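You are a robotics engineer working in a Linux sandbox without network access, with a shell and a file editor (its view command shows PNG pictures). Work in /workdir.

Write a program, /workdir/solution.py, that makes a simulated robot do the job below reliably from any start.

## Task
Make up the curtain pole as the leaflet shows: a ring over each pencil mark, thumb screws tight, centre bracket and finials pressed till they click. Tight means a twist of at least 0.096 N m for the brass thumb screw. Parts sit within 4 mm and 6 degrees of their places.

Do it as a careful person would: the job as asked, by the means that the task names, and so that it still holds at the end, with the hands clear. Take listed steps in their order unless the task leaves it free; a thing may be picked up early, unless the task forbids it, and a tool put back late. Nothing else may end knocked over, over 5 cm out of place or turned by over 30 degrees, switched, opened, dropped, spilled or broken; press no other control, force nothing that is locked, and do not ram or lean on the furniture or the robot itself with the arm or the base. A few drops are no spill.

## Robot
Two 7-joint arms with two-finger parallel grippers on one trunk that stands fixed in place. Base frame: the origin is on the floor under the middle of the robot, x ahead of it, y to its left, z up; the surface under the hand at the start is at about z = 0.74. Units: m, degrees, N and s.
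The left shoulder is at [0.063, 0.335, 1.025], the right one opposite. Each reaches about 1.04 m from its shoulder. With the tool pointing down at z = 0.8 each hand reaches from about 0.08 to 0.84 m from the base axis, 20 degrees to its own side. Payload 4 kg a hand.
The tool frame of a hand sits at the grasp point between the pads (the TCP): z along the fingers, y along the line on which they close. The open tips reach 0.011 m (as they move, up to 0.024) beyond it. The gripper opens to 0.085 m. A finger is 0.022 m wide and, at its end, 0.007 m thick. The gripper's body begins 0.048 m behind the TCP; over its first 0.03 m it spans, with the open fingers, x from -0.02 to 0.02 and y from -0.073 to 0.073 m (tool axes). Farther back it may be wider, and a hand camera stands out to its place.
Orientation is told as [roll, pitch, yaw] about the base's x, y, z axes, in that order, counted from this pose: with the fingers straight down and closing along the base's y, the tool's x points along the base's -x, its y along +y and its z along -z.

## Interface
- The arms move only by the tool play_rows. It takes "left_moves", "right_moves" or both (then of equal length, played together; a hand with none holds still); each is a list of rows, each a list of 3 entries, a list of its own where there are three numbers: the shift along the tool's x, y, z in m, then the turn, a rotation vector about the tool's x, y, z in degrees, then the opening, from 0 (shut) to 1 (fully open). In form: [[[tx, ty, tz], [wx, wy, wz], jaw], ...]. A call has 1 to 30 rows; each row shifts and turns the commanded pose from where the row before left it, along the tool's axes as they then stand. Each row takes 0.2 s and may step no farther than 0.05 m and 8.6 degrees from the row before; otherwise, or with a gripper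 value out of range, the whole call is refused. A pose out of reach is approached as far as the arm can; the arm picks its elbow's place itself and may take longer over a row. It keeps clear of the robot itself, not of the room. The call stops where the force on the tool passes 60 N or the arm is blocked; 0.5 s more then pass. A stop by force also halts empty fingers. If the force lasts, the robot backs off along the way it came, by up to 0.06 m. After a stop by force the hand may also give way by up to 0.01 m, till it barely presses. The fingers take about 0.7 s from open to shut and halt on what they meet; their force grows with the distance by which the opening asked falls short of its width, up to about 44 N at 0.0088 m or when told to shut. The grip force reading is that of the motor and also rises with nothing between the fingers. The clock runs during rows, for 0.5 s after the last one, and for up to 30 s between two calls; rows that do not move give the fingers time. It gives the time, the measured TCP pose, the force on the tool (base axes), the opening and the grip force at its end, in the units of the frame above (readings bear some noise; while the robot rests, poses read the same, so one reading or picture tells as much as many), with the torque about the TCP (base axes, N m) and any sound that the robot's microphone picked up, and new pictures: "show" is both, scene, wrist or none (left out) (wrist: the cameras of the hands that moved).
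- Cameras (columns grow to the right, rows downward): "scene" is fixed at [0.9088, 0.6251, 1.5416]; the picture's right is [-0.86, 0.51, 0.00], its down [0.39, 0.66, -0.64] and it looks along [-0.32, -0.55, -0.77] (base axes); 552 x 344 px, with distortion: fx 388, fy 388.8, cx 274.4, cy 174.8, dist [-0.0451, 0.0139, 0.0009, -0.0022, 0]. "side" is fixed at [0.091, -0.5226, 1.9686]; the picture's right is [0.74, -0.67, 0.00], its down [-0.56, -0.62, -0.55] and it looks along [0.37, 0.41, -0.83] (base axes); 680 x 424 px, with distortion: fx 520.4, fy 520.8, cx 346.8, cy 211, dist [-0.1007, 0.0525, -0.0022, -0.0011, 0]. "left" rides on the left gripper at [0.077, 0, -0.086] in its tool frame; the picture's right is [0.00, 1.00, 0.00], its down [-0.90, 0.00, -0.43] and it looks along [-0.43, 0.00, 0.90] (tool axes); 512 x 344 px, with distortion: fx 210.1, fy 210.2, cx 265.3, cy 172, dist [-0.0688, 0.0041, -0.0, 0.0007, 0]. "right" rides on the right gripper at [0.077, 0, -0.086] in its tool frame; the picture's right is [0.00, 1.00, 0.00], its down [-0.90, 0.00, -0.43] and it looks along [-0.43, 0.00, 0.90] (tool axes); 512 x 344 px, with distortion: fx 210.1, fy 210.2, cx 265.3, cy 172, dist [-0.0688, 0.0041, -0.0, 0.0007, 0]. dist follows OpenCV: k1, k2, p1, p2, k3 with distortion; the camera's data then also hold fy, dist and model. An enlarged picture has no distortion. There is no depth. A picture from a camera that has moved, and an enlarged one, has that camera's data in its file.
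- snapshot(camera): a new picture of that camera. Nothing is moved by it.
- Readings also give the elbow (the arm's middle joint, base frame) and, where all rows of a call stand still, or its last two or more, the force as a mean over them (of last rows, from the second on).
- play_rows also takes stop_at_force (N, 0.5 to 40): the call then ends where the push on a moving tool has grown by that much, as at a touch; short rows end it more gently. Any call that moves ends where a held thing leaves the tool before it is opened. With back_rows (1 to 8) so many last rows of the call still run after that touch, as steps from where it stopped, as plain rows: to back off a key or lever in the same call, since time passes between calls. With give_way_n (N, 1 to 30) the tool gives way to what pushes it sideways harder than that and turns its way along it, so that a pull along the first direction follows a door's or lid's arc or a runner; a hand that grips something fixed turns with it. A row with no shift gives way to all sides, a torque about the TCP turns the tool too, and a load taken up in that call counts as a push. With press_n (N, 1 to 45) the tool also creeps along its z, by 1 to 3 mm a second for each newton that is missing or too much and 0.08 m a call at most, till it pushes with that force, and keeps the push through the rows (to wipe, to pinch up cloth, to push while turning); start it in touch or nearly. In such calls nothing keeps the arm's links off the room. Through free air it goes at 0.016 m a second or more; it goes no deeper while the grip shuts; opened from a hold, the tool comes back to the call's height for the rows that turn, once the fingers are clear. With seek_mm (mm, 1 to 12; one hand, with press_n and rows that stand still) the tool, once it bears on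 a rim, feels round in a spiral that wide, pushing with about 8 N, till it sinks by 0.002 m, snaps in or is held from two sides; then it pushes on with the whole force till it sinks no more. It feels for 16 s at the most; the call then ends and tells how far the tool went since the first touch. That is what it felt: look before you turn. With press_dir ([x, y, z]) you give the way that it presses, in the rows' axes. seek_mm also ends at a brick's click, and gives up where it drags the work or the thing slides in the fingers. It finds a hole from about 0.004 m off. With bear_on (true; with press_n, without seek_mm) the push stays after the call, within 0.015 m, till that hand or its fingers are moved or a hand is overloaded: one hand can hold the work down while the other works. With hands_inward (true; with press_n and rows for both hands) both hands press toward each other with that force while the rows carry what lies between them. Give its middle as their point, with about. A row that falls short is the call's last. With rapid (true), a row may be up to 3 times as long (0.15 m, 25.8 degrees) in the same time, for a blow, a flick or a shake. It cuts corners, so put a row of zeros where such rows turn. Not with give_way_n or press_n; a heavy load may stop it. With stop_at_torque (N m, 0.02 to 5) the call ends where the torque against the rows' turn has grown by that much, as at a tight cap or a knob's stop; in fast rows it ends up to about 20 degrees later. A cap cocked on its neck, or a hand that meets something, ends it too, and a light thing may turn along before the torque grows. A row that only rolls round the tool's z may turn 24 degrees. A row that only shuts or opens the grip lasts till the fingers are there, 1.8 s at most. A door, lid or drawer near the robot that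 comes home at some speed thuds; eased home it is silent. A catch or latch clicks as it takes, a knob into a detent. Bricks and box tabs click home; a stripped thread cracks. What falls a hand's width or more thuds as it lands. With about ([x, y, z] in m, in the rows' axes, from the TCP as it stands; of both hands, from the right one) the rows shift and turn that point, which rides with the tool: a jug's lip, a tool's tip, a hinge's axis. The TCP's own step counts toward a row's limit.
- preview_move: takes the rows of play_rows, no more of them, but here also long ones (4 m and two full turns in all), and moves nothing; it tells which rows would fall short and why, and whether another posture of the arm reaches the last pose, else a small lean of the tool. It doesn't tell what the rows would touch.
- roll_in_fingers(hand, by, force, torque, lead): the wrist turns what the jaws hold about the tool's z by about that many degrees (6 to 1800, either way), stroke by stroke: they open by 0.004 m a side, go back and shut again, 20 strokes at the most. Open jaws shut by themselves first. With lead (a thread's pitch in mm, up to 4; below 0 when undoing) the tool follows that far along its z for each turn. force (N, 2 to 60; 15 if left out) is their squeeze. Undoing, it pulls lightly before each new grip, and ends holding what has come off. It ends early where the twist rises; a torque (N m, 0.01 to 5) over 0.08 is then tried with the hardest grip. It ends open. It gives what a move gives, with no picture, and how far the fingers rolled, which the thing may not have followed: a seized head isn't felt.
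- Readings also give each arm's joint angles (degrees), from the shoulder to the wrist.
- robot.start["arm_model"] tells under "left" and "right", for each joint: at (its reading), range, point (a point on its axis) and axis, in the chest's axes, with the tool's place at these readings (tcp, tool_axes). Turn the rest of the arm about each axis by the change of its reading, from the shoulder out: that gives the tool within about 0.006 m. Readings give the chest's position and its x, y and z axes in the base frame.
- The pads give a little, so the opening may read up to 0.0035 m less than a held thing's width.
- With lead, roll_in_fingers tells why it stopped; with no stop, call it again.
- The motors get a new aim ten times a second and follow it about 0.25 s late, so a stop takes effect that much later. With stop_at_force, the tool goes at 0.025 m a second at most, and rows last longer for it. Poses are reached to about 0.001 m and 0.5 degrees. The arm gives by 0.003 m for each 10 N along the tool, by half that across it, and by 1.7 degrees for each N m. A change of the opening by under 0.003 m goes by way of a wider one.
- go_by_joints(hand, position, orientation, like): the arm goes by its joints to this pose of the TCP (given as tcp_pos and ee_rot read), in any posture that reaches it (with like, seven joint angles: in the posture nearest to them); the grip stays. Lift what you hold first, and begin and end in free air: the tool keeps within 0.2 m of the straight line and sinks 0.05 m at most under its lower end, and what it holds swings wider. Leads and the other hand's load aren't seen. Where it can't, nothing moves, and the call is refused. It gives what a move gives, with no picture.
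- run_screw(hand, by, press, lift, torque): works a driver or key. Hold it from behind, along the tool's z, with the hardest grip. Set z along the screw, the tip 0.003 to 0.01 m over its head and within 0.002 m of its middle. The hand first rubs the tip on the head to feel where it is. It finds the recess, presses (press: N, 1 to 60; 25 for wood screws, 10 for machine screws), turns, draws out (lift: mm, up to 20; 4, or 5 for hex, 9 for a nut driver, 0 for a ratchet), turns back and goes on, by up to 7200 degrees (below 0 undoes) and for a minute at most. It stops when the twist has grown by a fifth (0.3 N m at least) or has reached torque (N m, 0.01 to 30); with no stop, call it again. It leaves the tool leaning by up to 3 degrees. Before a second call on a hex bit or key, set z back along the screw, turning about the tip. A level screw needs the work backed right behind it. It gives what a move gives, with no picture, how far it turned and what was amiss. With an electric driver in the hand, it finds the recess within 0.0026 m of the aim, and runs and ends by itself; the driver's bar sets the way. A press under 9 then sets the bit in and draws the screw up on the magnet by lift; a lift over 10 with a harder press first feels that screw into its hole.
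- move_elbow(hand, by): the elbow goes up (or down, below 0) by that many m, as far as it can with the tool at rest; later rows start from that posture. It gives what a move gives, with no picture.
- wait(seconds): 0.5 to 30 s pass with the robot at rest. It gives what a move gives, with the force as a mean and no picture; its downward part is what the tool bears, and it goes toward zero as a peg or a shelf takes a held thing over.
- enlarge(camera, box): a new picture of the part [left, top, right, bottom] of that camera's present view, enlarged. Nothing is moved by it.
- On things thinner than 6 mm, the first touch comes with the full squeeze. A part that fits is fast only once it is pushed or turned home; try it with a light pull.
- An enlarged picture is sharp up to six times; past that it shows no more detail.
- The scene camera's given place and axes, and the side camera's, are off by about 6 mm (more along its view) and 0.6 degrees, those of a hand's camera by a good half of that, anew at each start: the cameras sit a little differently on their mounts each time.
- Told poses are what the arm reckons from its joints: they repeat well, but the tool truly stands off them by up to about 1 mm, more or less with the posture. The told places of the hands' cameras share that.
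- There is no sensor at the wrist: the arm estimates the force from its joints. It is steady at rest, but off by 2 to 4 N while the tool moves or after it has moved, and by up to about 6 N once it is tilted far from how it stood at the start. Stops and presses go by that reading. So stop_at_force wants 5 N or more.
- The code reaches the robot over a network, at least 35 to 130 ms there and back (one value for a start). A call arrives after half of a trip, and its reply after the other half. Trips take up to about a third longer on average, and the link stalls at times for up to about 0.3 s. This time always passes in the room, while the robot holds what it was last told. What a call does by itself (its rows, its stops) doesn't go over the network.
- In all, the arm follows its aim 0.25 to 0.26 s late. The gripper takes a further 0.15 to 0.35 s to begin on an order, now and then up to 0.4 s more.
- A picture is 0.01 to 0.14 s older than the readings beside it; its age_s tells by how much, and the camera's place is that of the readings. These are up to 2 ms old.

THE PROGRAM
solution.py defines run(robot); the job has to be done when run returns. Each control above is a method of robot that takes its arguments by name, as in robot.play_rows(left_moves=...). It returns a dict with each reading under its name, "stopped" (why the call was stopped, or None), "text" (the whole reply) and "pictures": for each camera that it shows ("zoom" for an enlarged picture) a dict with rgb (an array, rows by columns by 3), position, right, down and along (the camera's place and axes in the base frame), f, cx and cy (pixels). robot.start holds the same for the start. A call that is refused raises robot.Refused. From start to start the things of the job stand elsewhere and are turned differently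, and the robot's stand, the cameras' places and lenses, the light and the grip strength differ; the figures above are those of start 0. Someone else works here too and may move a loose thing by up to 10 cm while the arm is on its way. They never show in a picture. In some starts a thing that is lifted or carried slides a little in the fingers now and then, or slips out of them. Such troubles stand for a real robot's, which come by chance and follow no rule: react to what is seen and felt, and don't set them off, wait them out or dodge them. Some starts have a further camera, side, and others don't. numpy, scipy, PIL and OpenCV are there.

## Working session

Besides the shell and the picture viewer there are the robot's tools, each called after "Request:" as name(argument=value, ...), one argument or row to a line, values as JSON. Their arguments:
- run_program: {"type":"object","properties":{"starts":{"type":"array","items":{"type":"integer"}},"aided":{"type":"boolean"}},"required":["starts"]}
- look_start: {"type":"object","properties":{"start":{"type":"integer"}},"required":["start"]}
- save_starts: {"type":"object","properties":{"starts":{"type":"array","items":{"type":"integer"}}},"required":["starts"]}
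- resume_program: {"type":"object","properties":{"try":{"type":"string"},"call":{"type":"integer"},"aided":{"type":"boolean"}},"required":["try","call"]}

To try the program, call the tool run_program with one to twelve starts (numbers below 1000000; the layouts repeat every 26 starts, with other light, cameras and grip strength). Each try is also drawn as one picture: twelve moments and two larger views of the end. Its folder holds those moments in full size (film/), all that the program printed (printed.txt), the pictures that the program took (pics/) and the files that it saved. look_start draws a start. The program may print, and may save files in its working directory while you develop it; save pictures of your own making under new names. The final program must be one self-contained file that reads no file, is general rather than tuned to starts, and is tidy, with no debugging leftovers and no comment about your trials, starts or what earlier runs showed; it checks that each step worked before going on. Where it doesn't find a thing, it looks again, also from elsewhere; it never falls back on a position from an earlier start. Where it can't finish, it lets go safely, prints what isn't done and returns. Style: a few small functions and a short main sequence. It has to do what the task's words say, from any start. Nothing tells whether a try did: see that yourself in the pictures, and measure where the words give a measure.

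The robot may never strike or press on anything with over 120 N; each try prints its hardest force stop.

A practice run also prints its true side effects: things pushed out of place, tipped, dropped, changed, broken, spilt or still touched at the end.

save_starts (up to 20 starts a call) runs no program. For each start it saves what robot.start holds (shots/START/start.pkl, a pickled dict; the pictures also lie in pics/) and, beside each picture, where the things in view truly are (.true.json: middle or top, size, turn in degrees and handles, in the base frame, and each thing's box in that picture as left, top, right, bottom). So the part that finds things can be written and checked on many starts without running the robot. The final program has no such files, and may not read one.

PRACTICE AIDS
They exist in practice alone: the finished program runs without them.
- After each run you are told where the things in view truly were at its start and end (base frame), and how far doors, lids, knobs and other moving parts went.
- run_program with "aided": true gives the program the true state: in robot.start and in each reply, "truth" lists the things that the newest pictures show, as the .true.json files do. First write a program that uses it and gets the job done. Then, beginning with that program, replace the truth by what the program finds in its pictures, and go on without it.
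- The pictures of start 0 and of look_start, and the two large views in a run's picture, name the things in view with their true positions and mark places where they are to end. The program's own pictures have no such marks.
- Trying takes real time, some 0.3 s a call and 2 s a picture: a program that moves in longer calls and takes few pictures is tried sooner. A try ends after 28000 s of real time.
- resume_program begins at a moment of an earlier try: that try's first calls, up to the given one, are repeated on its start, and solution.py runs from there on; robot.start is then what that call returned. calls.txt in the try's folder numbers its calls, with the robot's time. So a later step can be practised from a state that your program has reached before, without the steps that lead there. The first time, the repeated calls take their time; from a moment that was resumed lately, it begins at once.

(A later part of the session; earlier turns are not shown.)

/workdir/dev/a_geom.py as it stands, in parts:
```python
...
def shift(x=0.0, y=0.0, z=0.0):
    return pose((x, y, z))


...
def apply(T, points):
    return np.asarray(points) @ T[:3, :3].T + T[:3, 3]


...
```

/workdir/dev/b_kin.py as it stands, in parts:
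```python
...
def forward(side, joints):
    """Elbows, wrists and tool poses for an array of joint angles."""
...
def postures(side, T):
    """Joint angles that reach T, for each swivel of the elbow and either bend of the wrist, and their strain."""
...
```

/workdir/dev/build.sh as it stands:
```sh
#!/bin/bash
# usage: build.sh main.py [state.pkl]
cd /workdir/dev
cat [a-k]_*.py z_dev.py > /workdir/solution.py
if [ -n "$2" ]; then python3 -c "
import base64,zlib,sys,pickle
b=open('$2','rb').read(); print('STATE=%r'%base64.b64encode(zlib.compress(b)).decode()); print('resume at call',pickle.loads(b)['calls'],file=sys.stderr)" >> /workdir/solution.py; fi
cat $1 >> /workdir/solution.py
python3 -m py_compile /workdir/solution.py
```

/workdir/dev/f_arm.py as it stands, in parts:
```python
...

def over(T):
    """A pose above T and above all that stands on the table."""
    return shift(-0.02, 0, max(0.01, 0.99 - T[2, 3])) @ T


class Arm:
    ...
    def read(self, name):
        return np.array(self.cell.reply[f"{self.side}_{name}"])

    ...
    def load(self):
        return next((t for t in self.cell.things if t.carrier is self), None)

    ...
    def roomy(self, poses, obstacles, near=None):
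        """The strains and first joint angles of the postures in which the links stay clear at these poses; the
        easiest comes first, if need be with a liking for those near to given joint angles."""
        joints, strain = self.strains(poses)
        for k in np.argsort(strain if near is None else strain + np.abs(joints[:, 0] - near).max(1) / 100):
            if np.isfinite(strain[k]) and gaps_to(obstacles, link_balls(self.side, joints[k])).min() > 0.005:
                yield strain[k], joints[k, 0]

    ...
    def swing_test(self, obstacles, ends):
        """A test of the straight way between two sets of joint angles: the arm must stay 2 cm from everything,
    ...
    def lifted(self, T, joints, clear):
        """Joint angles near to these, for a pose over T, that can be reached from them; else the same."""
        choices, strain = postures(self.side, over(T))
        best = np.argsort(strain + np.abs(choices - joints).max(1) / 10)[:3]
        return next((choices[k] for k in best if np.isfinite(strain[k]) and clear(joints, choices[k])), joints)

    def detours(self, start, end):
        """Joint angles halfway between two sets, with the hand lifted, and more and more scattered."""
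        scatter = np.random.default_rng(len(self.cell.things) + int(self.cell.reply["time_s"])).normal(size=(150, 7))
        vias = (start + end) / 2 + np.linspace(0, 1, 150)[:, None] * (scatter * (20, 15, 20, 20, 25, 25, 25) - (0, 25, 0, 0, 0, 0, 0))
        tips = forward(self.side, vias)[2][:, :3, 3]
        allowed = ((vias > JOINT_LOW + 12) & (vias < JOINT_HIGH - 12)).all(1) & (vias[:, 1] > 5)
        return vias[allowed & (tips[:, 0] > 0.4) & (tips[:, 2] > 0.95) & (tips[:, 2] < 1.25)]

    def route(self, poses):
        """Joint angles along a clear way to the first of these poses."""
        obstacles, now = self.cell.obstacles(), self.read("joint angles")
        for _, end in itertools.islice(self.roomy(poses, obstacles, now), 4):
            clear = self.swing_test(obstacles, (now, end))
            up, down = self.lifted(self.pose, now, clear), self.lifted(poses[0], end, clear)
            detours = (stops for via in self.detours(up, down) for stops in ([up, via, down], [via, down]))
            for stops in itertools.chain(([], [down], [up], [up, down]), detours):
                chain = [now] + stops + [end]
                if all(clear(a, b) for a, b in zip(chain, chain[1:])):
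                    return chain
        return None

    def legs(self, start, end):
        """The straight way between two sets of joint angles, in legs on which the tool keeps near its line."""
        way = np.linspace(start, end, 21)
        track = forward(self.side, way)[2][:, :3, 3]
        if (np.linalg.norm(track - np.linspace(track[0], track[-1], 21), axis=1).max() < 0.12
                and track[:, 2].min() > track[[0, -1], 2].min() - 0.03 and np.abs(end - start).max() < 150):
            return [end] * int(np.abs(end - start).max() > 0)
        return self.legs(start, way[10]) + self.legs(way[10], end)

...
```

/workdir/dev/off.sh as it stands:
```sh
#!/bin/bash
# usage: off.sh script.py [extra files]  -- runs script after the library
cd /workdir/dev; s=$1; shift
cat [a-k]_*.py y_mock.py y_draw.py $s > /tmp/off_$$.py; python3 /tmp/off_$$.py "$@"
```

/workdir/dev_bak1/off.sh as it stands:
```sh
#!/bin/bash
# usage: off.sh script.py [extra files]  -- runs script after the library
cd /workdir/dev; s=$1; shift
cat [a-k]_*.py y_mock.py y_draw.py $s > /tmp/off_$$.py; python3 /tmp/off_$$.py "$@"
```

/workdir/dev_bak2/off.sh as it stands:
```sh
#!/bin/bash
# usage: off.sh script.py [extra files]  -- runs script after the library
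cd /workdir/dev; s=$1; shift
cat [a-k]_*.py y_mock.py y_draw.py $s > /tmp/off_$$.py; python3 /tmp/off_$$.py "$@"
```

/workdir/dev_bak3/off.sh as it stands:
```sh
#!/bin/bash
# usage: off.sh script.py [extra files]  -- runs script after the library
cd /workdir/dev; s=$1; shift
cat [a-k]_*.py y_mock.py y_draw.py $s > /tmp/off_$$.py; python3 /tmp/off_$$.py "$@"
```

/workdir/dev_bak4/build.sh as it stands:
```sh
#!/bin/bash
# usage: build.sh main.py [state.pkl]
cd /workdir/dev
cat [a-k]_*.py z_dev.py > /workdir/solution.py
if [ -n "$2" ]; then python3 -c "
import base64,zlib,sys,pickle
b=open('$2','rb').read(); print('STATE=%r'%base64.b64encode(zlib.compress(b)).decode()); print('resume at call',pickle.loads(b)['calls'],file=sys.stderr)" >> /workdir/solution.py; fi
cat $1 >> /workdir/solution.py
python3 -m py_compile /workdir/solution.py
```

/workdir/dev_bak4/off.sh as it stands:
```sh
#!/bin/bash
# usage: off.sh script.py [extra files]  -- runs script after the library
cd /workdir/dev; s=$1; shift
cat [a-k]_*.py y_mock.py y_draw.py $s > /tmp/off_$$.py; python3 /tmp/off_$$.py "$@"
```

```bash
cd /workdir/dev; python3 - <<'E'
s=open('y_seq.txt').read()
s=s.replace("    return l\nArm.route=_r","""    if l is not None and self.load:
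        pts=[];w=[]
        for a,b in zip(l,l[1:]):
            P=forward(self.side,np.linspace(a,b,12))[2]@self.load.local; pts+=[apply(T,self.load.kind.middle) for T in P]; w+=[np.abs(a-b).max()/12]*12
        ST.append((self.load.kind.name,len(l)-2,np.array(pts),np.array(w)))
    return l
ST=[]
Arm.route=_r""")
s=s.replace("    return f\"{n} {time","    r=list(ST); del ST[:]\n    return r,f\"{n} {time")
s=s.replace("for r in p.imap(one,[int(a) for a in sys.argv[1:]] or range(26)): print(r,flush=True)","""A=[]
        for r,t in p.imap(one,[int(a) for a in sys.argv[1:]] or range(26)):
            A+=r
            if 'FAIL' in t or 'noroute' in t: print(t)
    for k in sorted({a[0] for a in A}):
        B=[a for a in A if a[0]==k]; P=np.vstack([b[2] for b in B]); w=np.concatenate([b[3] for b in B])
        print(k,len(B),'stops',np.bincount([b[1] for b in B]),'deg',round(w.sum()/len(B)),'mean z',(P[:,2]@w/w.sum()).round(3),'share z>.92',(w[P[:,2]>0.92].sum()/w.sum()).round(2),'x<.56',(w[P[:,0]<0.56].sum()/w.sum()).round(2),'x<.52',(w[P[:,0]<0.52].sum()/w.sum()).round(2))""")
open('y_stat.txt','w').write(s)
E
OMP_NUM_THREADS=1 ./off.sh y_stat.txt 2>&1 | cut -c1-250; cd /workdir; grep -h "held thing left\|TROUBLE.*hold" runs/0[23]*/log.txt | cut -c1-150 | head -30; grep -c "held thing left" runs/0[23]*/log.txt | grep -v ":0"
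```

```text
9 7s noroute:worker/one/park ceR0:0 haL1:1 <-24 20> haR1:1 <24 20> thR0:0 thL0:0 riL3:3 riL3:3 riL4:3 riR3:3 riR2:5 riR0:5 enL0:5 enR1:5 fiL2:1 <-24 20> fiR0:0 <23 50>
centre bracket 26 stops [10 13  1  2] deg 91 mean z 0.883 share z>.92 0.24 x<.56 0.02 x<.52 0.0
end bracket 63 stops [10 16 19 18] deg 142 mean z 0.921 share z>.92 0.57 x<.56 0.11 x<.52 0.06
finial 52 stops [12 23 12  5] deg 150 mean z 0.892 share z>.92 0.34 x<.56 0.03 x<.52 0.0
half pole 52 stops [ 3 49] deg 39 mean z 0.901 share z>.92 0.37 x<.56 0.0 x<.52 0.0
ring 163 stops [62 72 13 16] deg 72 mean z 0.896 share z>.92 0.35 x<.56 0.01 x<.52 0.0
thumb screw 54 stops [ 9 41  2  2] deg 101 mean z 0.875 share z>.92 0.26 x<.56 0.02 x<.52 0.01
  #391 619.3 go r0  [0.58 -0.3767 0.9902] [-0.3 -34.8 89.9] F [2.7 0.5 -0.1]  g 0.0 21.3 [-30, 40, -13, 70, -25, 84, -65] stopped (right hand): the he
TROUBLE right thumb screw stopped (right hand): the held thing left the tool; the commanded pose is now the measured one ['fit_screw:1642', 'start_scr
  #525 830.9 go r0  [0.6414 -0.334 0.8592] [1.0 70.2 -89.3] F [0.0 -1.0 1.8]  g 0.0 24.4 [-42, 79, -43, 54, -22, 84, 118] stopped (right hand): the he
TROUBLE right end bracket stopped (right hand): the held thing left the tool; the commanded pose is now the measured one ['fit_end_bracket:1854', 'fet
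TROUBLE left half pole the left hand does not hold the part ['fit_pole:1766', 'slide_in:1714', 'check_grip:1389']
  #471 909.6 go l0  [0.7443 0.1687 0.8345] [-1.5 -20.6 59.2] F [-1.1 2.9 -1.3]  g 0.0 26.1 [14, 64, -25, 46, 45, 74, 83] stopped (left hand): the held
TROUBLE right thumb screw stopped (left hand): the held thing left the tool; the commanded pose is now the measured one ['fit_screw:1896', 'start_scre
TROUBLE right ring 3 the right hand does not hold the part ['hang_ring:1939', 'fetch:1536', 'carry:1467', 'check_grip:1409']
  #684 977.0 go r0  [0.5664 0.3499 0.8623] [0.2 54.9 179.5] F [-0.3 -0.1 1.7]  g 0.0 23.6 [68, 83, -11, 15, 67, 71, -86] stopped (right hand): the hel
TROUBLE right ring 3 stopped (right hand): the held thing left the tool; the commanded pose is now the measured one ['recover:1525', 'overview_picture
  #534 812.1 go r0  [0.7885 -0.1017 0.9236] [0.6 30.0 -176.0] F [2.6 -2.6 0.9]  g 0.0 35.3 [12, 51, -20, 60, 36, 46, -37] stopped (right hand): the he
TROUBLE right ring 1 stopped (right hand): the held thing left the tool; the commanded pose is now the measured one ['hang_ring:1947', 'fetch:1536', '
  #856 1267.4 go l0  [0.5915 -0.2055 0.9807] [0.4 -35.3 -0.4] F [-1.8 -0.8 -1.3]  g 0.0036 1.9 [48, 54, -24, 46, 53, 70, 106] stopped (left hand): the
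TROUBLE right ring 3 stopped (left hand): the held thing left the tool; the commanded pose is now the measured one ['hang_ring:1947', 'fetch:1536', 'c
  #235 490.7 pl r4  [0.6355 -0.3329 0.8023] [0.6 -34.9 -94.4] F [-1.9 -2.4 -0.8]  g 0.0 28.5  stopped in row 4 (right hand): the held thing left the t
EXP ERR Trouble('stopped in row 4 (right hand): the held thing left the tool; the commanded pose is now the  ['run:2257', 'go:844', 'expect:568']
  #221 450.3 go r0  [0.5288 0.0037 0.9027] [-16.9 28.1 -141.7] F [2.6 -1.2 0.5]  g 0.0 13.3 [-15, 52, -66, 100, 49, 33, -24] stopped (right hand): the
EXP ERR Trouble('stopped (right hand): the held thing left the tool; the commanded pose is now the measured  ['run:2258', 'travel:794', '<genexpr>:794
  #204 446.0 pl r17  [0.6219 0.1444 0.8634] [0.0 -35.7 99.0] F [1.5 -0.5 2.2]  g 0.0 19.9  stopped in row 4 (right hand): the held thing left the tool
runs/029_start138/log.txt:2
runs/031_start168/log.txt:2
runs/035_start257/log.txt:2
runs/036_start238/log.txt:2
runs/037_start270/log.txt:4
runs/039_start301/log.txt:2
runs/039_start306/log.txt:2
runs/039_start319/log.txt:1
```

```bash
cd /workdir/dev; python3 - <<'E'
s=open('f_arm.py').read()
s=s.replace('''def over(T):
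    """A pose above T and above all that stands on the table."""
    return shift(-0.02, 0, max(0.01, 0.99 - T[2, 3])) @ T
''','''def over(T, height=0.99):
    """A pose above T and above all that stands on the table."""
    return shift(-0.02, 0, max(0.01, height - T[2, 3])) @ T
''')
s=s.replace('''        """Joint angles near to these, for a pose over T, that can be reached from them; else the same."""
        choices, strain = postures(self.side, over(T))
''','''        """Joint angles for T that are near to these and can be reached from them; failing that, the same."""
        choices, strain = postures(self.side, T)
''')
old=s[s.index('    def route(self'):s.index('    def legs(')]
new='''    def chains(self, now, end, T, clear):
        """Ever wider ways between two sets of joint angles; a load is kept low if it can be, lest it fall far."""
        yield [now, end]
        for height in (0.91, 0.99) if self.load else (0.99,):
            up, down = self.lifted(over(self.pose, height), now, clear), self.lifted(over(T, height), end, clear)
            yield from ([now, *stops, end] for stops in ([down], [up], [up, down]))
        yield from ([now, *stops, down, end] for via in self.detours(up, down) for stops in ([up, via], [via]))

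    def route(self, poses):
        """Joint angles along a clear way to the first of these poses."""
        obstacles, now = self.cell.obstacles(), self.read("joint angles")
        for _, end in itertools.islice(self.roomy(poses, obstacles, now), 4):
            clear = self.swing_test(obstacles, (now, end))
            for chain in self.chains(now, end, poses[0], clear):
                if all(clear(a, b) for a, b in zip(chain, chain[1:])):
                    return chain
        return None

'''
s=s.replace(old,new)
open('f_arm.py','w').write(s)
E
OMP_NUM_THREADS=1 ./off.sh y_stat.txt 2>&1 | cut -c1-250
```

```text
9 7s noroute:worker/one/park ceR0:0 haL1:1 <-24 20> haR1:1 <24 20> thR0:0 thL0:0 riL3:3 riL3:3 riL4:3 riR3:3 riR2:5 riR0:5 enL0:5 enR1:5 fiL2:1 <-24 20> fiR0:0 <23 50>
centre bracket 26 stops [10 12  2  2] deg 90 mean z 0.871 share z>.92 0.15 x<.56 0.03 x<.52 0.0
end bracket 63 stops [10  7 28 18] deg 140 mean z 0.917 share z>.92 0.52 x<.56 0.12 x<.52 0.06
finial 52 stops [12 14 21  5] deg 149 mean z 0.873 share z>.92 0.14 x<.56 0.04 x<.52 0.0
half pole 52 stops [ 3 47  2] deg 33 mean z 0.863 share z>.92 0.0 x<.56 0.0 x<.52 0.0
ring 163 stops [62 58 28 15] deg 69 mean z 0.888 share z>.92 0.28 x<.56 0.01 x<.52 0.0
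thumb screw 54 stops [ 9 29 14  2] deg 102 mean z 0.86 share z>.92 0.05 x<.56 0.02 x<.52 0.01
```

```bash
cd /workdir/dev; mkdir -p ../dev_bak5 && cp [a-k]_*.py z_dev.py ../dev_bak5/; ./build.sh m_full.py
```

```text
(no output)
```

Request:
run_program(
  starts=[321,332,342,351],
  aided=true,
)

```text
start 321: the program ran to its end; ended at 1835 s after 1132 calls; force stops 0; side effects: none; picture: runs/040_start321/film.png
truly, at the start (base frame, m): oak batten middle [0.812, -0.091, 0.758], turned 82.0 degrees; half pole middle [0.568, -0.018, 0.764], turned -169.0 degrees; end bracket middle [0.55, -0.461, 0.779], turned -51.0 degrees; half pole middle [0.62, -0.014, 0.764], turned -169.0 degrees; end bracket middle [0.563, -0.246, 0.779], turned 63.0 degrees; brass curtain ring middle [0.566, 0.373, 0.778], turned -81.0 degrees; brass curtain ring middle [0.571, 0.339, 0.778], turned -81.0 degrees; brass curtain ring middle [0.577, 0.305, 0.778], turned -81.0 degrees; brass curtain ring middle [0.582, 0.272, 0.778], turned -81.0 degrees; brass curtain ring middle [0.588, 0.238, 0.778], turned -81.0 degrees; brass curtain ring middle [0.593, 0.205, 0.778], turned -81.0 degrees; centre bracket middle [0.728, -0.447, 0.781], turned 108.0 degrees; brass thumb screw middle [0.749, 0.321, 0.751], turned 32.0 degrees; brass ball finial middle [0.643, -0.171, 0.765], turned -96.0 degrees; brass thumb screw middle [0.684, -0.011, 0.751], turned 79.0 degrees; brass ball finial middle [0.629, -0.383, 0.765], turned 158.0 degrees
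truly, at the end (base frame, m): oak batten middle [0.814, -0.096, 0.758], turned 82.0 degrees; half pole middle [0.83, 0.013, 0.829], turned 171.0 degrees; end bracket middle [0.786, -0.289, 0.803], turned -98.0 degrees; half pole middle [0.798, -0.205, 0.829], turned 171.0 degrees; end bracket middle [0.842, 0.097, 0.803], turned 82.0 degrees; brass curtain ring middle [0.837, 0.054, 0.818], turned -99.0 degrees; brass curtain ring middle [0.792, -0.246, 0.818], turned -98.0 degrees; brass curtain ring middle [0.806, -0.159, 0.819], turned -98.0 degrees; brass curtain ring middle [0.799, -0.202, 0.818], turned -100.0 degrees; brass curtain ring middle [0.831, 0.01, 0.818], turned -99.0 degrees; brass curtain ring middle [0.824, -0.034, 0.819], turned -98.0 degrees; centre bracket middle [0.814, -0.096, 0.805], turned 81.0 degrees; brass thumb screw middle [0.811, -0.116, 0.849], turned 54.0 degrees; brass ball finial middle [0.848, 0.131, 0.829], turned -8.0 degrees; brass thumb screw middle [0.817, -0.076, 0.849], turned -4.0 degrees; brass ball finial middle [0.781, -0.323, 0.829], turned -8.0 degrees
TROUBLE left finial the left arm has no clear way

start 332: the program ran to its end; ended at 2601 s after 1603 calls; force stops 0; side effects: none; picture: runs/040_start332/film.png
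truly, at the start (base frame, m): oak batten middle [0.803, -0.01, 0.758], turned -100.0 degrees; half pole middle [0.58, -0.187, 0.764], turned -146.0 degrees; end bracket middle [0.714, -0.403, 0.779], turned -14.0 degrees; half pole middle [0.627, -0.163, 0.764], turned -146.0 degrees; end bracket middle [0.682, -0.698, 0.779], turned -71.0 degrees; brass curtain ring middle [0.593, 0.183, 0.778], turned -101.0 degrees; brass curtain ring middle [0.587, 0.15, 0.778], turned -101.0 degrees; brass curtain ring middle [0.58, 0.116, 0.778], turned -101.0 degrees; brass curtain ring middle [0.574, 0.083, 0.778], turned -101.0 degrees; brass curtain ring middle [0.568, 0.049, 0.778], turned -101.0 degrees; brass curtain ring middle [0.561, 0.016, 0.778], turned -101.0 degrees; centre bracket middle [0.885, -0.345, 0.781], turned 148.0 degrees; brass thumb screw middle [0.62, 0.345, 0.751], turned -147.0 degrees; brass ball finial middle [0.638, -0.356, 0.765], turned -129.0 degrees; brass thumb screw middle [0.689, 0.129, 0.751], turned -111.0 degrees; brass ball finial middle [0.734, -0.486, 0.765], turned 79.0 degrees
truly, at the end (base frame, m): oak batten middle [0.806, -0.012, 0.758], turned -100.0 degrees; half pole middle [0.824, 0.097, 0.829], turned 170.0 degrees; end bracket middle [0.839, 0.18, 0.803], turned -99.0 degrees; half pole middle [0.787, -0.12, 0.829], turned -9.0 degrees; end bracket middle [0.773, -0.204, 0.803], turned 80.0 degrees; brass curtain ring middle [0.781, -0.161, 0.818], turned -100.0 degrees; brass curtain ring middle [0.832, 0.137, 0.818], turned -100.0 degrees; brass curtain ring middle [0.796, -0.074, 0.819], turned -99.0 degrees; brass curtain ring middle [0.787, -0.118, 0.818], turned -99.0 degrees; brass curtain ring middle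 [0.824, 0.094, 0.818], turned -99.0 degrees; brass curtain ring middle [0.818, 0.051, 0.819], turned -99.0 degrees; centre bracket middle [0.806, -0.012, 0.805], turned 80.0 degrees; brass thumb screw middle [0.809, 0.008, 0.849], turned -157.0 degrees; brass ball finial middle [0.845, 0.214, 0.829], turned -9.0 degrees; brass thumb screw middle [0.803, -0.032, 0.849], turned -122.0 degrees; brass ball finial middle [0.767, -0.238, 0.829], turned -9.0 degrees
TROUBLE centre bracket no centre bracket that can be brought to its place
TROUBLE left ring 3 the left hand does not hold the part
TROUBLE left ring 3 stopped (left hand): the held thing left the tool;
TROUBLE right end bracket the end bracket has shifted in the fingers
TROUBLE right end bracket the end bracket has shifted in the fingers
TROUBLE right end bracket stopped (right hand): the held thing left the tool

start 342: the program ran to its end; ended at 1689 s after 1055 calls; force stops 0; side effects: none; picture: runs/040_start342/film.png
truly, at the start (base frame, m): oak batten middle [0.794, 0.05, 0.758], turned 92.0 degrees; half pole middle [0.619, 0.083, 0.764], turned 153.0 degrees; end bracket middle [0.657, -0.099, 0.779], turned -36.0 degrees; half pole middle [0.663, 0.054, 0.764], turned 153.0 degrees; end bracket middle [0.545, -0.233, 0.779], turned 175.0 degrees; brass curtain ring middle [0.6, 0.416, 0.778], turned -90.0 degrees; brass curtain ring middle [0.6, 0.382, 0.778], turned -90.0 degrees; brass curtain ring middle [0.6, 0.348, 0.778], turned -90.0 degrees; brass curtain ring middle [0.6, 0.314, 0.778], turned -90.0 degrees; brass curtain ring middle [0.599, 0.28, 0.778], turned -90.0 degrees; brass curtain ring middle [0.599, 0.246, 0.778], turned -90.0 degrees; centre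 bracket middle [0.569, -0.152, 0.781], turned 131.0 degrees; brass thumb screw middle [0.618, 0.484, 0.751], turned 143.0 degrees; brass ball finial middle [0.605, -0.321, 0.765], turned 77.0 degrees; brass thumb screw middle [0.71, 0.531, 0.751], turned -88.0 degrees; brass ball finial middle [0.649, -0.188, 0.765], turned -143.0 degrees
truly, at the end (base frame, m): oak batten middle [0.795, 0.047, 0.758], turned 92.0 degrees; half pole middle [0.798, -0.063, 0.829], turned -177.0 degrees; end bracket middle [0.8, -0.147, 0.803], turned -88.0 degrees; half pole middle [0.792, 0.157, 0.829], turned 0.0 degrees; end bracket middle [0.789, 0.242, 0.803], turned -88.0 degrees; brass curtain ring middle [0.798, -0.105, 0.818], turned -89.0 degrees; brass curtain ring middle [0.79, 0.199, 0.818], turned -87.0 degrees; brass curtain ring middle [0.791, 0.155, 0.818], turned -85.0 degrees; brass curtain ring middle [0.793, 0.111, 0.819], turned -86.0 degrees; brass curtain ring middle [0.798, -0.06, 0.818], turned -89.0 degrees; brass curtain ring middle [0.797, -0.016, 0.819], turned -90.0 degrees; centre bracket middle [0.795, 0.047, 0.805], turned 91.0 degrees; brass thumb screw middle [0.795, 0.027, 0.849], turned 160.0 degrees; brass ball finial middle [0.801, -0.182, 0.829], turned -179.0 degrees; brass thumb screw middle [0.794, 0.067, 0.849], turned -146.0 degrees; brass ball finial middle [0.788, 0.277, 0.829], turned 5.0 degrees

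start 351: the program ran to its end; ended at 2238 s after 1177 calls; force stops 0; side effects: none; picture: runs/040_start351/film.png
truly, at the start (base frame, m): oak batten middle [0.888, -0.1, 0.758], turned 89.0 degrees; half pole middle [0.7, -0.145, 0.764], turned -146.0 degrees; end bracket middle [0.654, -0.282, 0.779], turned -74.0 degrees; half pole middle [0.747, -0.121, 0.764], turned -146.0 degrees; end bracket middle [0.747, -0.381, 0.779], turned -126.0 degrees; brass curtain ring middle [0.673, 0.316, 0.778], turned -94.0 degrees; brass curtain ring middle [0.67, 0.282, 0.778], turned -94.0 degrees; brass curtain ring middle [0.668, 0.248, 0.778], turned -94.0 degrees; brass curtain ring middle [0.666, 0.214, 0.778], turned -94.0 degrees; brass curtain ring middle [0.663, 0.18, 0.778], turned -94.0 degrees; brass curtain ring middle [0.661, 0.146, 0.778], turned -94.0 degrees; centre bracket middle [0.727, -0.515, 0.781], turned -16.0 degrees; brass thumb screw middle [0.653, 0.374, 0.751], turned -74.0 degrees; brass ball finial middle [0.75, 0.055, 0.765], turned 148.0 degrees; brass thumb screw middle [0.627, 0.098, 0.751], turned 173.0 degrees; brass ball finial middle [0.664, -0.451, 0.765], turned 41.0 degrees
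truly, at the end (base frame, m): oak batten middle [0.89, -0.106, 0.758], turned 89.0 degrees; half pole middle [0.89, 0.005, 0.827], turned 179.0 degrees; end bracket middle [0.654, -0.282, 0.779], turned -74.0 degrees; half pole middle [0.89, -0.216, 0.827], turned 10.0 degrees; end bracket middle [0.747, -0.381, 0.779], turned -126.0 degrees; brass curtain ring middle [0.673, 0.316, 0.778], turned -94.0 degrees; brass curtain ring middle [0.67, 0.282, 0.778], turned -94.0 degrees; brass curtain ring middle [0.668, 0.248, 0.778], turned -94.0 degrees; brass curtain ring middle [0.666, 0.214, 0.778], turned -94.0 degrees; brass curtain ring middle [0.663, 0.18, 0.778], turned -94.0 degrees; brass curtain ring middle [0.661, 0.146, 0.778], turned -94.0 degrees; centre bracket middle [0.89, -0.106, 0.805], turned 89.0 degrees; brass thumb screw middle [0.651, 0.421, 0.75], turned 3.0 degrees; brass ball finial middle [0.75, 0.055, 0.765], turned 148.0 degrees; brass thumb screw middle [0.89, -0.086, 0.849], turned 97.0 degrees; brass ball finial middle [0.657, -0.489, 0.755], turned 4.0 degrees
TROUBLE centre bracket the right hand does not hold the part
TROUBLE centre bracket stopped (right hand): the held thing left the tool
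TROUBLE centre bracket no centre bracket that can be brought to its place
TROUBLE right thumb screw the right hand does not hold the part
TROUBLE right thumb screw stopped (right hand): the held thing left the tool
TROUBLE right thumb screw no thumb screw that can be brought to its place
TROUBLE right thumb screw no thumb screw that can be brought to its place
TROUBLE right thumb screw no thumb screw that can be brought to its place
TROUBLE right thumb screw no thumb screw that can be brought to its place
NOT DONE right thumb screw
```

```bash
cd /workdir; grep -nE "^TROUBLE|REFUSED|^STEP|PLAN|leant" runs/040_start351/log.txt | cut -c1-260
```

```text
1:STEP 0 finding the parts
225:STEP 1 making room
228:STEP 2 centre bracket
230:  PLAN centre bracket right grip 0 6.9 direct
241:TROUBLE centre bracket the right hand does not hold the part ['fit_centre_bracket:1795', 'fetch:1554', 'carry:1485', 'check_grip:1425']
453:  PLAN centre bracket right grip 0 7.0 direct
466:TROUBLE centre bracket stopped (right hand): the held thing left the tool; the commanded pose is now the measured one ['fit_centre_bracket:1795', 'fetch:1554', 'carry:1486', 'travel:801']
677:TROUBLE centre bracket no centre bracket that can be brought to its place ['fit_centre_bracket:1795', 'fetch:1553', 'plan:2245']
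888:  PLAN centre bracket right grip 6 4.6 direct
934:STEP 3 left half pole
936:  PLAN half pole left grip 0 1.0 direct
980:STEP 4 right half pole
982:  PLAN half pole right grip 2 1.2 direct
1031:STEP 5 left thumb screw
1033:  PLAN thumb screw right grip 0 0.3 direct
1260:STEP 6 right thumb screw
1262:  PLAN thumb screw right grip 1 4.6 direct
1274:TROUBLE right thumb screw the right hand does not hold the part ['fit_screw:1922', 'start_screw:1827', 'fetch:1554', 'carry:1485', 'check_grip:1425']
1278:TROUBLE right thumb screw stopped (right hand): the held thing left the tool; the commanded pose is now the measured one ['recover:1543', 'overview_pictures:1176', 'above:1168', 'park:809', 'travel:801', '<genexpr>:801']
1441:TROUBLE right thumb screw no thumb screw that can be brought to its place ['fit_screw:1922', 'start_screw:1827', 'fetch:1553', 'plan:2245']
1602:TROUBLE right thumb screw no thumb screw that can be brought to its place ['fit_screw:1922', 'start_screw:1827', 'fetch:1553', 'plan:2245']
1763:TROUBLE right thumb screw no thumb screw that can be brought to its place ['fit_screw:1922', 'start_screw:1827', 'fetch:1553', 'plan:2245']
1924:TROUBLE right thumb screw no thumb screw that can be brought to its place ['fit_screw:1922', 'start_screw:1827', 'fetch:1553', 'plan:2245']
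1927:STEP 99 withdraw
```

View /workdir/runs/040_start351/film.png

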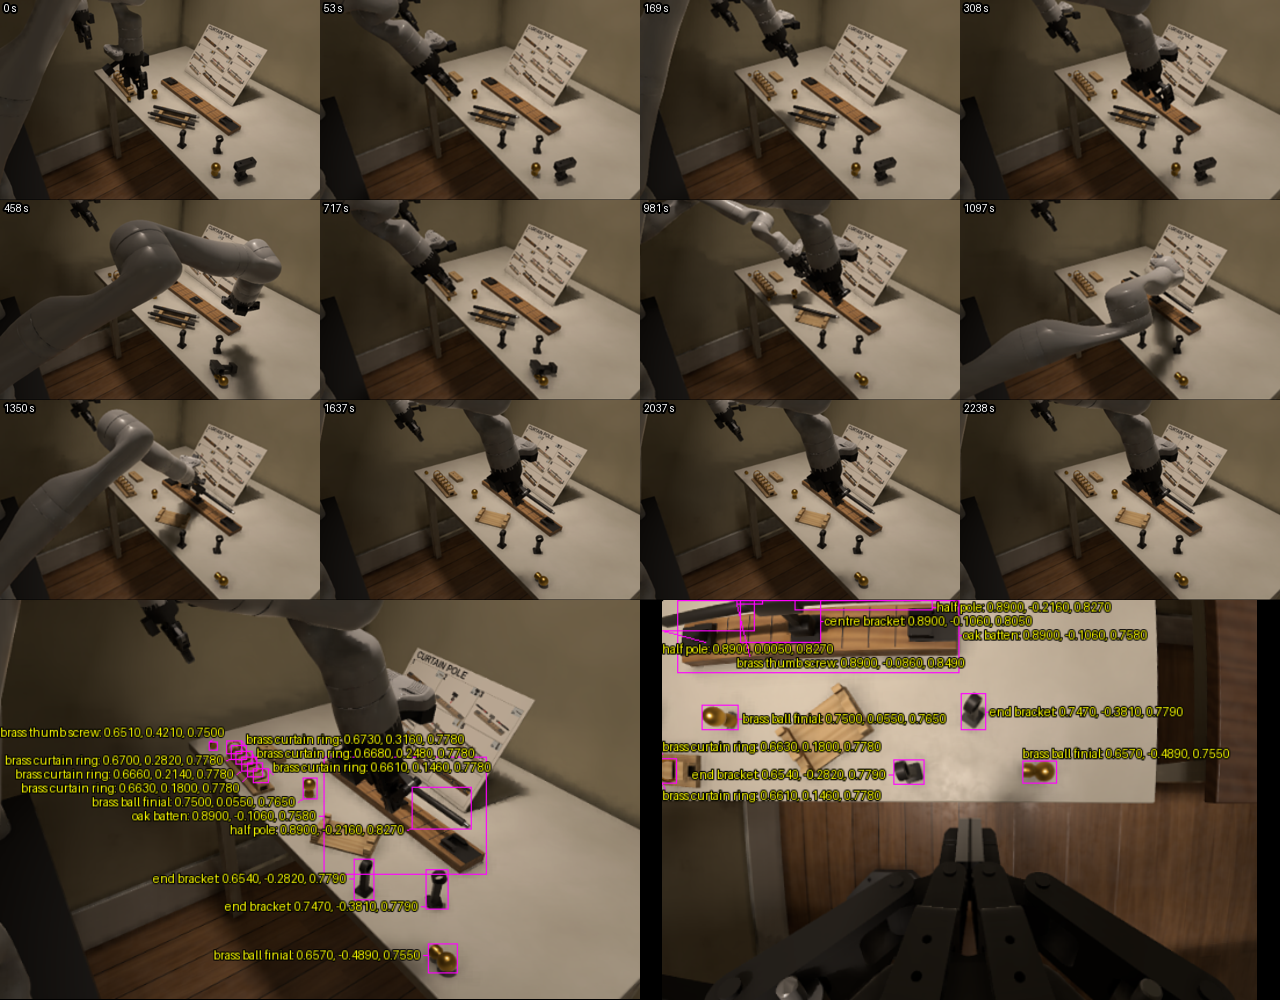

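```bash
cd /workdir; f=runs/040_start351/log.txt; sed -n '229,243p;453,468p' $f | cut -c1-330; echo ...; sed -n '1261,1280p' $f | cut -c1-330; echo ...; sed -n '1281,1443p' $f | grep -v "^  #\|fit " | cut -c1-400
```

```text
STATE 2 call 76 time 202.8 real 263
  PLAN centre bracket right grip 0 6.9 direct
  #77 209.4 go r0  [0.7118 -0.2904 0.9389] [-5.7 7.5 -150.1] F [-1.1 1.5 -1.5]  g 0.0853 0.0 [-11, 53, -28, 49, 14, 78, 22]  
  #78 214.1 go r0  [0.7171 -0.5493 0.8666] [-0.1 31.9 -105.9] F [0.3 -0.3 -1.5]  g 0.0853 0.1 [-34, 75, -21, 17, -11, 96, 101]  
  #79 214.9 pl r1  [0.7169 -0.5496 0.8674] [-0.1 31.8 -105.9] F [-0.05 -0.54 -1.48]  g 0.0853 0.1   
    fit centre bracket ['p0080'] d=[ 0.47 -0.29 -0.17] r=[ 0.03 -0.01 -0.15] q=0.88 n=280 at [ 0.7276 -0.5145  0.7398]
  #81 215.7 pl r1  [0.7169 -0.5496 0.8672] [-0.1 31.8 -105.9] F [-0.46 -0.98 -1.63]  g 0.0853 0.0   
  #82 217.3 pl r4  [0.7273 -0.5144 0.8076] [-0.1 31.9 -105.9] F [1.4 -1.7 0.2]  g 0.0853 0.1   
    fit centre bracket ['p0083'] d=[-0.29  0.21 -0.12] r=[-0.   0.  -0.1] q=0.90 n=269 at [ 0.7273 -0.5143  0.7397]
  #84 219.2 pl r1  [0.7272 -0.5146 0.808] [-0.1 31.9 -105.9] F [0.89 -0.65 -0.43]  g 0.072 32.0   
    fit centre bracket ['p0085'] d=[ 0.24  0.01 -0.07] r=[-0.    0.   -0.21] q=0.89 n=243 at [ 0.7276 -0.5143  0.7396]
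  #86 220.6 pl r4  [0.7272 -0.514 0.8684] [-0.1 31.8 -105.8] F [1.5 -0.3 -1.5]  g 0.066 2.3   
TROUBLE centre bracket the right hand does not hold the part ['fit_centre_bracket:1795', 'fetch:1554', 'carry:1485', 'check_grip:1425']
STATE trouble86 call 86 time 220.6 real 277
ALLTRUE [('batten', [0.888, -0.1, 0.758], 89.0, 0), ('pole', [0.7, -0.145, 0.764], -146.0, 90), ('bracket', [0.654, -0.282, 0.779], -74.0, 0), ('pole', [0.747, -0.121, 0.764], -146.0, 90), ('bracket', [0.747, -0.381, 0.779], -126.0, 0), ('ring', [0.673, 0.316, 0.778], -94.0, 0), ('ring', [0.67, 0.282, 0.778], -94.0, 0), ('ring',
  PLAN centre bracket right grip 0 7.0 direct
  #212 442.0 go r0  [0.7174 -0.2749 0.9416] [-3.7 8.0 -147.7] F [-2.4 -0.9 -0.9]  g 0.0767 0.1 [-6, 52, -22, 49, 10, 76, 24]  
  #213 446.5 go r0  [0.7171 -0.55 0.8664] [0.1 32.2 -105.4] F [0.9 -0.6 0.0]  g 0.0767 0.0 [-34, 76, -22, 16, -10, 96, 101]  
  #214 447.7 pl r1  [0.7172 -0.5499 0.8664] [0.1 32.2 -105.4] F [0.42 -0.84 -0.28]  g 0.0853 0.1   
    fit centre bracket ['p0215'] d=[ 0.6   0.17 -0.15] r=[ 0.04 -0.01 -0.13] q=0.88 n=281 at [ 0.7276 -0.5144  0.7395]
  #216 448.5 pl r1  [0.7172 -0.5499 0.8664] [0.1 32.2 -105.4] F [0.15 -1.16 0.01]  g 0.0853 0.0   
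  #217 449.8 pl r4  [0.7273 -0.5138 0.8068] [0.1 32.2 -105.3] F [0.9 -1.8 -0.2]  g 0.0853 0.0   
    fit centre bracket ['p0218'] d=[ 0.12 -0.03 -0.08] r=[ 0.    0.   -0.08] q=0.94 n=266 at [ 0.7277 -0.5145  0.7394]
  #219 451.6 pl r1  [0.7273 -0.5138 0.8068] [0.0 32.2 -105.7] F [0.1 -1.06 -1.03]  g 0.072 32.1   
    fit centre bracket ['p0220'] d=[-0.02  0.2  -0.05] r=[-0.    0.    0.13] q=0.91 n=240 at [ 0.7277 -0.5143  0.7393]
  #221 453.0 pl r4  [0.7273 -0.5149 0.8679] [0.0 32.2 -105.7] F [1.0 -0.4 -4.2]  g 0.072 31.7   
  #222 454.6 go r0  [0.7073 -0.5142 0.9902] [0.0 32.2 -105.7] F [0.7 0.1 -3.3]  g 0.072 31.7 [-32, 67, -23, 13, -11, 105, 94]  
  #223 458.4 go r0  [0.804 -0.3845 0.9197] [-0.4 32.3 -139.6] F [0.3 0.7 -2.1]  g 0.0 25.9 [-25, 56, -26, 52, -5, 54, 56] stopped (right hand): the held thing left the tool; the commanded pose is now the measured one {'stopped (right hand)': 'the held thing left the tool; the commanded pose is now the measured one'}
TROUBLE centre bracket stopped (right hand): the held thing left the tool; the commanded pose is now the measured one ['fit_centre_bracket:1795', 'fetch:1554', 'carry:1486', 'travel:801']
STATE trouble223 call 223 time 458.4 real 485
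ALLTRUE [('batten', [0.888, -0.1, 0.758], 89.0, 0), ('pole', [0.7, -0.145, 0.764], -146.0, 90), ('bracket', [0.654, -0.282, 0.779], -74.0, 0), ('pole', [0.747, -0.121, 0.764], -146.0, 90), ('bracket', [0.747, -0.381, 0.779], -126.0, 0), ('ring', [0.673, 0.316, 0.778], -94.0, 0), ('ring', [0.67, 0.282, 0.778], -94.0, 0), ('ring',
...
STATE 6 call 765 time 1416.6 real 1454
  PLAN thumb screw right grip 1 4.6 direct
  #766 1418.9 go r0  [0.7887 -0.0854 0.9901] [0.3 55.1 180.0] F [1.9 -0.3 -3.0]  g 0.0285 0.0 [12, 44, -27, 83, 94, 37, -97]  
  #767 1420.6 go r0  [0.7789 0.1277 0.9574] [-1.3 59.0 -175.7] F [2.9 -1.1 -2.1]  g 0.0285 0.0 [33, 58, -25, 61, 94, 45, -96]  
  #768 1422.7 go r0  [0.5836 0.3551 0.8149] [0.2 55.1 -164.9] F [3.4 -0.2 -1.0]  g 0.0285 0.0 [60, 75, -18, 44, 86, 51, -99]  
  #769 1423.8 pl r1  [0.5838 0.3549 0.8148] [0.2 55.1 -164.9] F [3.0 -0.5 -1.29]  g 0.0505 0.0   
    fit thumb screw ['p0770'] d=[0.41 0.34 0.02] r=[-0.    0.   -0.35] q=0.97 n=108 at [0.6529 0.3736 0.74  ]
  #771 1425.2 pl r1  [0.5837 0.3549 0.8148] [0.2 55.1 -164.9] F [3.36 -0.49 -1.09]  g 0.0345 0.1   
  #772 1426.8 pl r4  [0.6404 0.3701 0.7752] [0.3 55.0 -164.9] F [2.9 0.0 -2.5]  g 0.0345 0.1   
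    fit thumb screw ['p0773'] d=[ 0.17 -0.09  0.01] r=[0. 0. 0.] q=0.99 n=146 at [0.653  0.3735 0.74  ]
  #774 1428.2 pl r1  [0.6398 0.3704 0.7743] [0.2 54.9 -165.0] F [3.11 0.07 -2.13]  g 0.0195 31.5   
    fit thumb screw ['p0775'] d=[0.25 0.05 0.01] r=[0.   0.   0.02] q=0.98 n=93 at [0.6533 0.3736 0.74  ]
  #776 1429.6 pl r4  [0.6395 0.3702 0.8347] [0.2 54.9 -165.0] F [3.4 -0.5 -1.5]  g 0.0 23.0   
TROUBLE right thumb screw the right hand does not hold the part ['fit_screw:1922', 'start_screw:1827', 'fetch:1554', 'carry:1485', 'check_grip:1425']
STATE trouble776 call 776 time 1429.6 real 1468
ALLTRUE [('batten', [0.89, -0.106, 0.758], 89.0, 0), ('pole', [0.89, 0.005, 0.827], 179.0, 92), ('bracket', [0.654, -0.282, 0.779], -74.0, 0), ('pole', [0.89, -0.216, 0.827], 10.0, 92), ('bracket', [0.747, -0.381, 0.779], -126.0, 0), ('ring', [0.673, 0.316, 0.778], -94.0, 0), ('ring', [0.67, 0.282, 0.778], -94.0, 0), ('ring', [0
  #779 1430.5 go r0  [0.6394 0.3703 0.8346] [0.2 54.9 -165.0] F [3.3 -0.1 -1.3]  g 0.0 22.9 [58, 82, -22, 24, 78, 52, -80] stopped (right hand): the held thing left the tool; the commanded pose is now the measured one {'stopped (right hand)': 'the held thing left the tool; the commanded pose is now the measured one'}
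TROUBLE right thumb screw stopped (right hand): the held thing left the tool; the commanded pose is now the measured one ['recover:1543', 'overview_pictures:1176', 'above:1168', 'park:809', 'travel:801', '<genexpr>:801']
STATE trouble779 call 779 time 1430.5 real 1471
ALLTRUE [('batten', [0.89, -0.106, 0.758], 89.0, 0), ('pole', [0.89, 0.005, 0.827], 179.0, 92), ('bracket', [0.654, -0.282, 0.779], -74.0, 0), ('pole', [0.89, -0.216, 0.827], 10.0, 92), ('bracket', [0.747, -0.381, 0.779], -126.0, 0), ('ring', [0.673, 0.316, 0.778], -94.0, 0), ('ring', [0.67, 0.282, 0.778], -94.0, 0), ('ring', [0
...
    batten 0.9 [ 0.889 -0.105  0.758] False 0
    ring rack 0.93 [0.666 0.231 0.756] False 0
    slots [0.52, 0.56, 0.53, 0.57, 0.59, 0.55]
    pole cradle 0.84 [ 0.722 -0.131  0.752] False 0
    slots [0.04, 0.04]
    screw block 0.97 [0.77  0.28  0.749] False 0
      askew 0.87 0.88
    end bracket 0.87 [ 0.654 -0.281  0.78 ] False 1
      askew 0.88 0.88
    end bracket 0.88 [ 0.747 -0.381  0.78 ] False 1
      askew 0.84 0.86
    finial 0.84 [0.749 0.055 0.765] False 1
      askew 0.84 0.84
    finial 0.84 [ 0.657 -0.488  0.755] False 1
      askew 0.71 0.72
    thumb screw 0.71 [0.651 0.418 0.751] True 3
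    CLOSER ring [0.6721 0.3156 0.7778] [-0.06 -1.    0.  ] [-0.  0.  1.]
    CLOSER ring [0.6699 0.2815 0.7778] [-0.07 -1.   -0.  ] [-0. -0.  1.]
    CLOSER ring [0.6675 0.2474 0.7779] [-0.05 -1.    0.  ] [-0.  0.  1.]
    CLOSER ring [0.665  0.2138 0.7778] [-0.07 -1.    0.  ] [-0.  0.  1.]
    CLOSER ring [0.6629 0.18   0.7778] [-0.06 -1.    0.  ] [-0.  0.  1.]
    CLOSER ring [0.6604 0.146  0.7778] [-0.07 -1.    0.  ] [-0.  0.  1.]
    CLOSER end bracket [ 0.6538 -0.2819  0.7794] [-0.27  0.96 -0.  ] [0. 0. 1.]
    CLOSER end bracket [ 0.7464 -0.3812  0.7796] [-0.59 -0.81 -0.  ] [-0. -0.  1.]
    CLOSER finial [0.749  0.0546 0.7645] [ 0.01  1.   -0.  ] [0. 0. 1.]
    CLOSER finial [ 0.657  -0.4886  0.7548] [ 1.   -0.07 -0.  ] [-0.07 -0.99  0.12]
    CLOSER thumb screw [0.6509 0.4207 0.7498] [ 1.    0.03 -0.  ] [ 0.03 -1.   -0.  ]
TROUBLE right thumb screw no thumb screw that can be brought to its place ['fit_screw:1922', 'start_screw:1827', 'fetch:1553', 'plan:2245']
STATE trouble879 call 879 time 1607.2 real 1725
ALLTRUE [('batten', [0.89, -0.106, 0.758], 89.0, 0), ('pole', [0.89, 0.005, 0.827], 179.0, 92), ('bracket', [0.654, -0.282, 0.779], -74.0, 0), ('pole', [0.89, -0.216, 0.827], 10.0, 92), ('bracket', [0.747, -0.381, 0.779], -126.0, 0), ('ring', [0.673, 0.316, 0.778], -94.0, 0), ('ring', [0.67, 0.282, 0.778], -94.0, 0), ('ring', [0.668, 0.248, 0.778], -94.0, 0), ('ring', [0.666, 0.214, 0.778], -94.0,
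```

```bash
cd /workdir; f=runs/040_start351/log.txt; sed -n '469,680p' $f | grep -v "^  #\|fit " | cut -c1-200; grep -n "ALLTRUE" $f | head -3 | cut -c1-900
```

```text
    batten 0.99 [ 0.887 -0.099  0.758] False 0
    ring rack 0.92 [0.666 0.231 0.756] False 0
    slots [0.52, 0.57, 0.56, 0.57, 0.61, 0.56]
    pole cradle 0.68 [ 0.722 -0.133  0.752] False 0
    slots [0.7, 0.71]
    screw block 0.97 [0.77  0.28  0.749] False 0
      askew 0.72 0.72
    centre bracket 0.72 [ 0.694 -0.463  0.753] False 1
      askew 0.87 0.87
    end bracket 0.87 [ 0.654 -0.281  0.78 ] False 1
      askew 0.87 0.7
    end bracket 0.87 [ 0.747 -0.381  0.78 ] False 1
      askew 0.84 0.86
    finial 0.84 [0.749 0.055 0.765] False 1
      askew 0.81 0.75
    finial 0.81 [ 0.656 -0.487  0.755] False 1
      askew 0.77 0.76
    thumb screw 0.77 [0.652 0.374 0.751] True 3
      askew 0.75 0.72
    thumb screw 0.75 [0.626 0.098 0.751] True 2
    CLOSER ring [0.6718 0.3155 0.7779] [-0.06 -1.    0.  ] [-0.  0.  1.]
    CLOSER ring [0.6696 0.2816 0.7778] [-0.06 -1.    0.  ] [0. 0. 1.]
    CLOSER ring [0.6672 0.2474 0.7778] [-0.07 -1.   -0.  ] [-0. -0.  1.]
    CLOSER ring [0.6651 0.2139 0.7778] [-0.06 -1.    0.  ] [0. 0. 1.]
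    CLOSER ring [0.6627 0.1798 0.7779] [-0.07 -1.   -0.  ] [-0. -0.  1.]
    CLOSER ring [0.6605 0.1458 0.7778] [-0.06 -1.    0.  ] [0. 0. 1.]
    CLOSER half pole [ 0.7467 -0.1214  0.7639] [ 0.56 -0.83 -0.  ] [ 0. -0.  1.]
    CLOSER half pole [ 0.6997 -0.1444  0.764 ] [-0.56  0.83  0.  ] [ 0. -0.  1.]
    CLOSER centre bracket [ 0.6945 -0.4628  0.7565] [-0.48 -0.87  0.1 ] [-0.87  0.48  0.03]
    CLOSER end bracket [ 0.6537 -0.2821  0.7793] [-0.27  0.96 -0.  ] [-0.  0.  1.]
    CLOSER end bracket [ 0.7471 -0.3808  0.7795] [-0.59 -0.81  0.  ] [0. 0. 1.]
    CLOSER finial [0.7491 0.0546 0.7646] [-0.01  1.    0.  ] [ 0. -0.  1.]
    CLOSER finial [ 0.6559 -0.4884  0.7549] [1.   0.03 0.  ] [ 0.03 -0.99  0.12]
    CLOSER thumb screw [0.6522 0.373  0.751 ] [-0.  1. -0.] [0. 0. 1.]
    CLOSER thumb screw [0.6263 0.0974 0.751 ] [ 0.  1. -0.] [0. 0. 1.]
TROUBLE centre bracket no centre bracket that can be brought to its place ['fit_centre_bracket:1795', 'fetch:1553', 'plan:2245']
STATE trouble347 call 347 time 669.7 real 706
ALLTRUE [('batten', [0.888, -0.1, 0.758], 89.0, 0), ('pole', [0.7, -0.145, 0.764], -146.0, 90), ('bracket', [0.654, -0.282, 0.779], -74.0, 0), ('pole', [0.747, -0.121, 0.764], -146.0, 90), ('bracket',
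243:ALLTRUE [('batten', [0.888, -0.1, 0.758], 89.0, 0), ('pole', [0.7, -0.145, 0.764], -146.0, 90), ('bracket', [0.654, -0.282, 0.779], -74.0, 0), ('pole', [0.747, -0.121, 0.764], -146.0, 90), ('bracket', [0.747, -0.381, 0.779], -126.0, 0), ('ring', [0.673, 0.316, 0.778], -94.0, 0), ('ring', [0.67, 0.282, 0.778], -94.0, 0), ('ring', [0.668, 0.248, 0.778], -94.0, 0), ('ring', [0.666, 0.214, 0.778], -94.0, 0), ('ring', [0.663, 0.18, 0.778], -94.0, 0), ('ring', [0.661, 0.146, 0.778], -94.0, 0), ('bracket', [0.727, -0.515, 0.783], -16.0, 0), ('screw', [0.653, 0.374, 0.751], -74.0, 0), ('finial', [0.75, 0.055, 0.765], 148.0, 0), ('screw', [0.627, 0.098, 0.751], 173.0, 0), ('finial', [0.664, -0.451, 0.765], 41.0, 0), ('bracket', [0.727, -0.515, 0.782], -16.0, 0)]
468:ALLTRUE [('batten', [0.888, -0.1, 0.758], 89.0, 0), ('pole', [0.7, -0.145, 0.764], -146.0, 90), ('bracket', [0.654, -0.282, 0.779], -74.0, 0), ('pole', [0.747, -0.121, 0.764], -146.0, 90), ('bracket', [0.747, -0.381, 0.779], -126.0, 0), ('ring', [0.673, 0.316, 0.778], -94.0, 0), ('ring', [0.67, 0.282, 0.778], -94.0, 0), ('ring', [0.668, 0.248, 0.778], -94.0, 0), ('ring', [0.666, 0.214, 0.778], -94.0, 0), ('ring', [0.663, 0.18, 0.778], -94.0, 0), ('ring', [0.661, 0.146, 0.778], -94.0, 0), ('bracket', [0.694, -0.463, 0.765], -117.0, 82), ('screw', [0.653, 0.374, 0.751], -74.0, 0), ('finial', [0.75, 0.055, 0.765], 148.0, 0), ('screw', [0.627, 0.098, 0.751], 173.0, 0), ('finial', [0.657, -0.489, 0.755], 4.0, 82)]
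679:ALLTRUE [('batten', [0.888, -0.1, 0.758], 89.0, 0), ('pole', [0.7, -0.145, 0.764], -146.0, 90), ('bracket', [0.654, -0.282, 0.779], -74.0, 0), ('pole', [0.747, -0.121, 0.764], -146.0, 90), ('bracket', [0.747, -0.381, 0.779], -126.0, 0), ('ring', [0.673, 0.316, 0.778], -94.0, 0), ('ring', [0.67, 0.282, 0.778], -94.0, 0), ('ring', [0.668, 0.248, 0.778], -94.0, 0), ('ring', [0.666, 0.214, 0.778], -94.0, 0), ('ring', [0.663, 0.18, 0.778], -94.0, 0), ('ring', [0.661, 0.146, 0.778], -94.0, 0), ('bracket', [0.694, -0.463, 0.765], -117.0, 82), ('screw', [0.653, 0.374, 0.751], -74.0, 0), ('finial', [0.75, 0.055, 0.765], 148.0, 0), ('screw', [0.627, 0.098, 0.751], 173.0, 0), ('finial', [0.657, -0.489, 0.755], 4.0, 82)]
```

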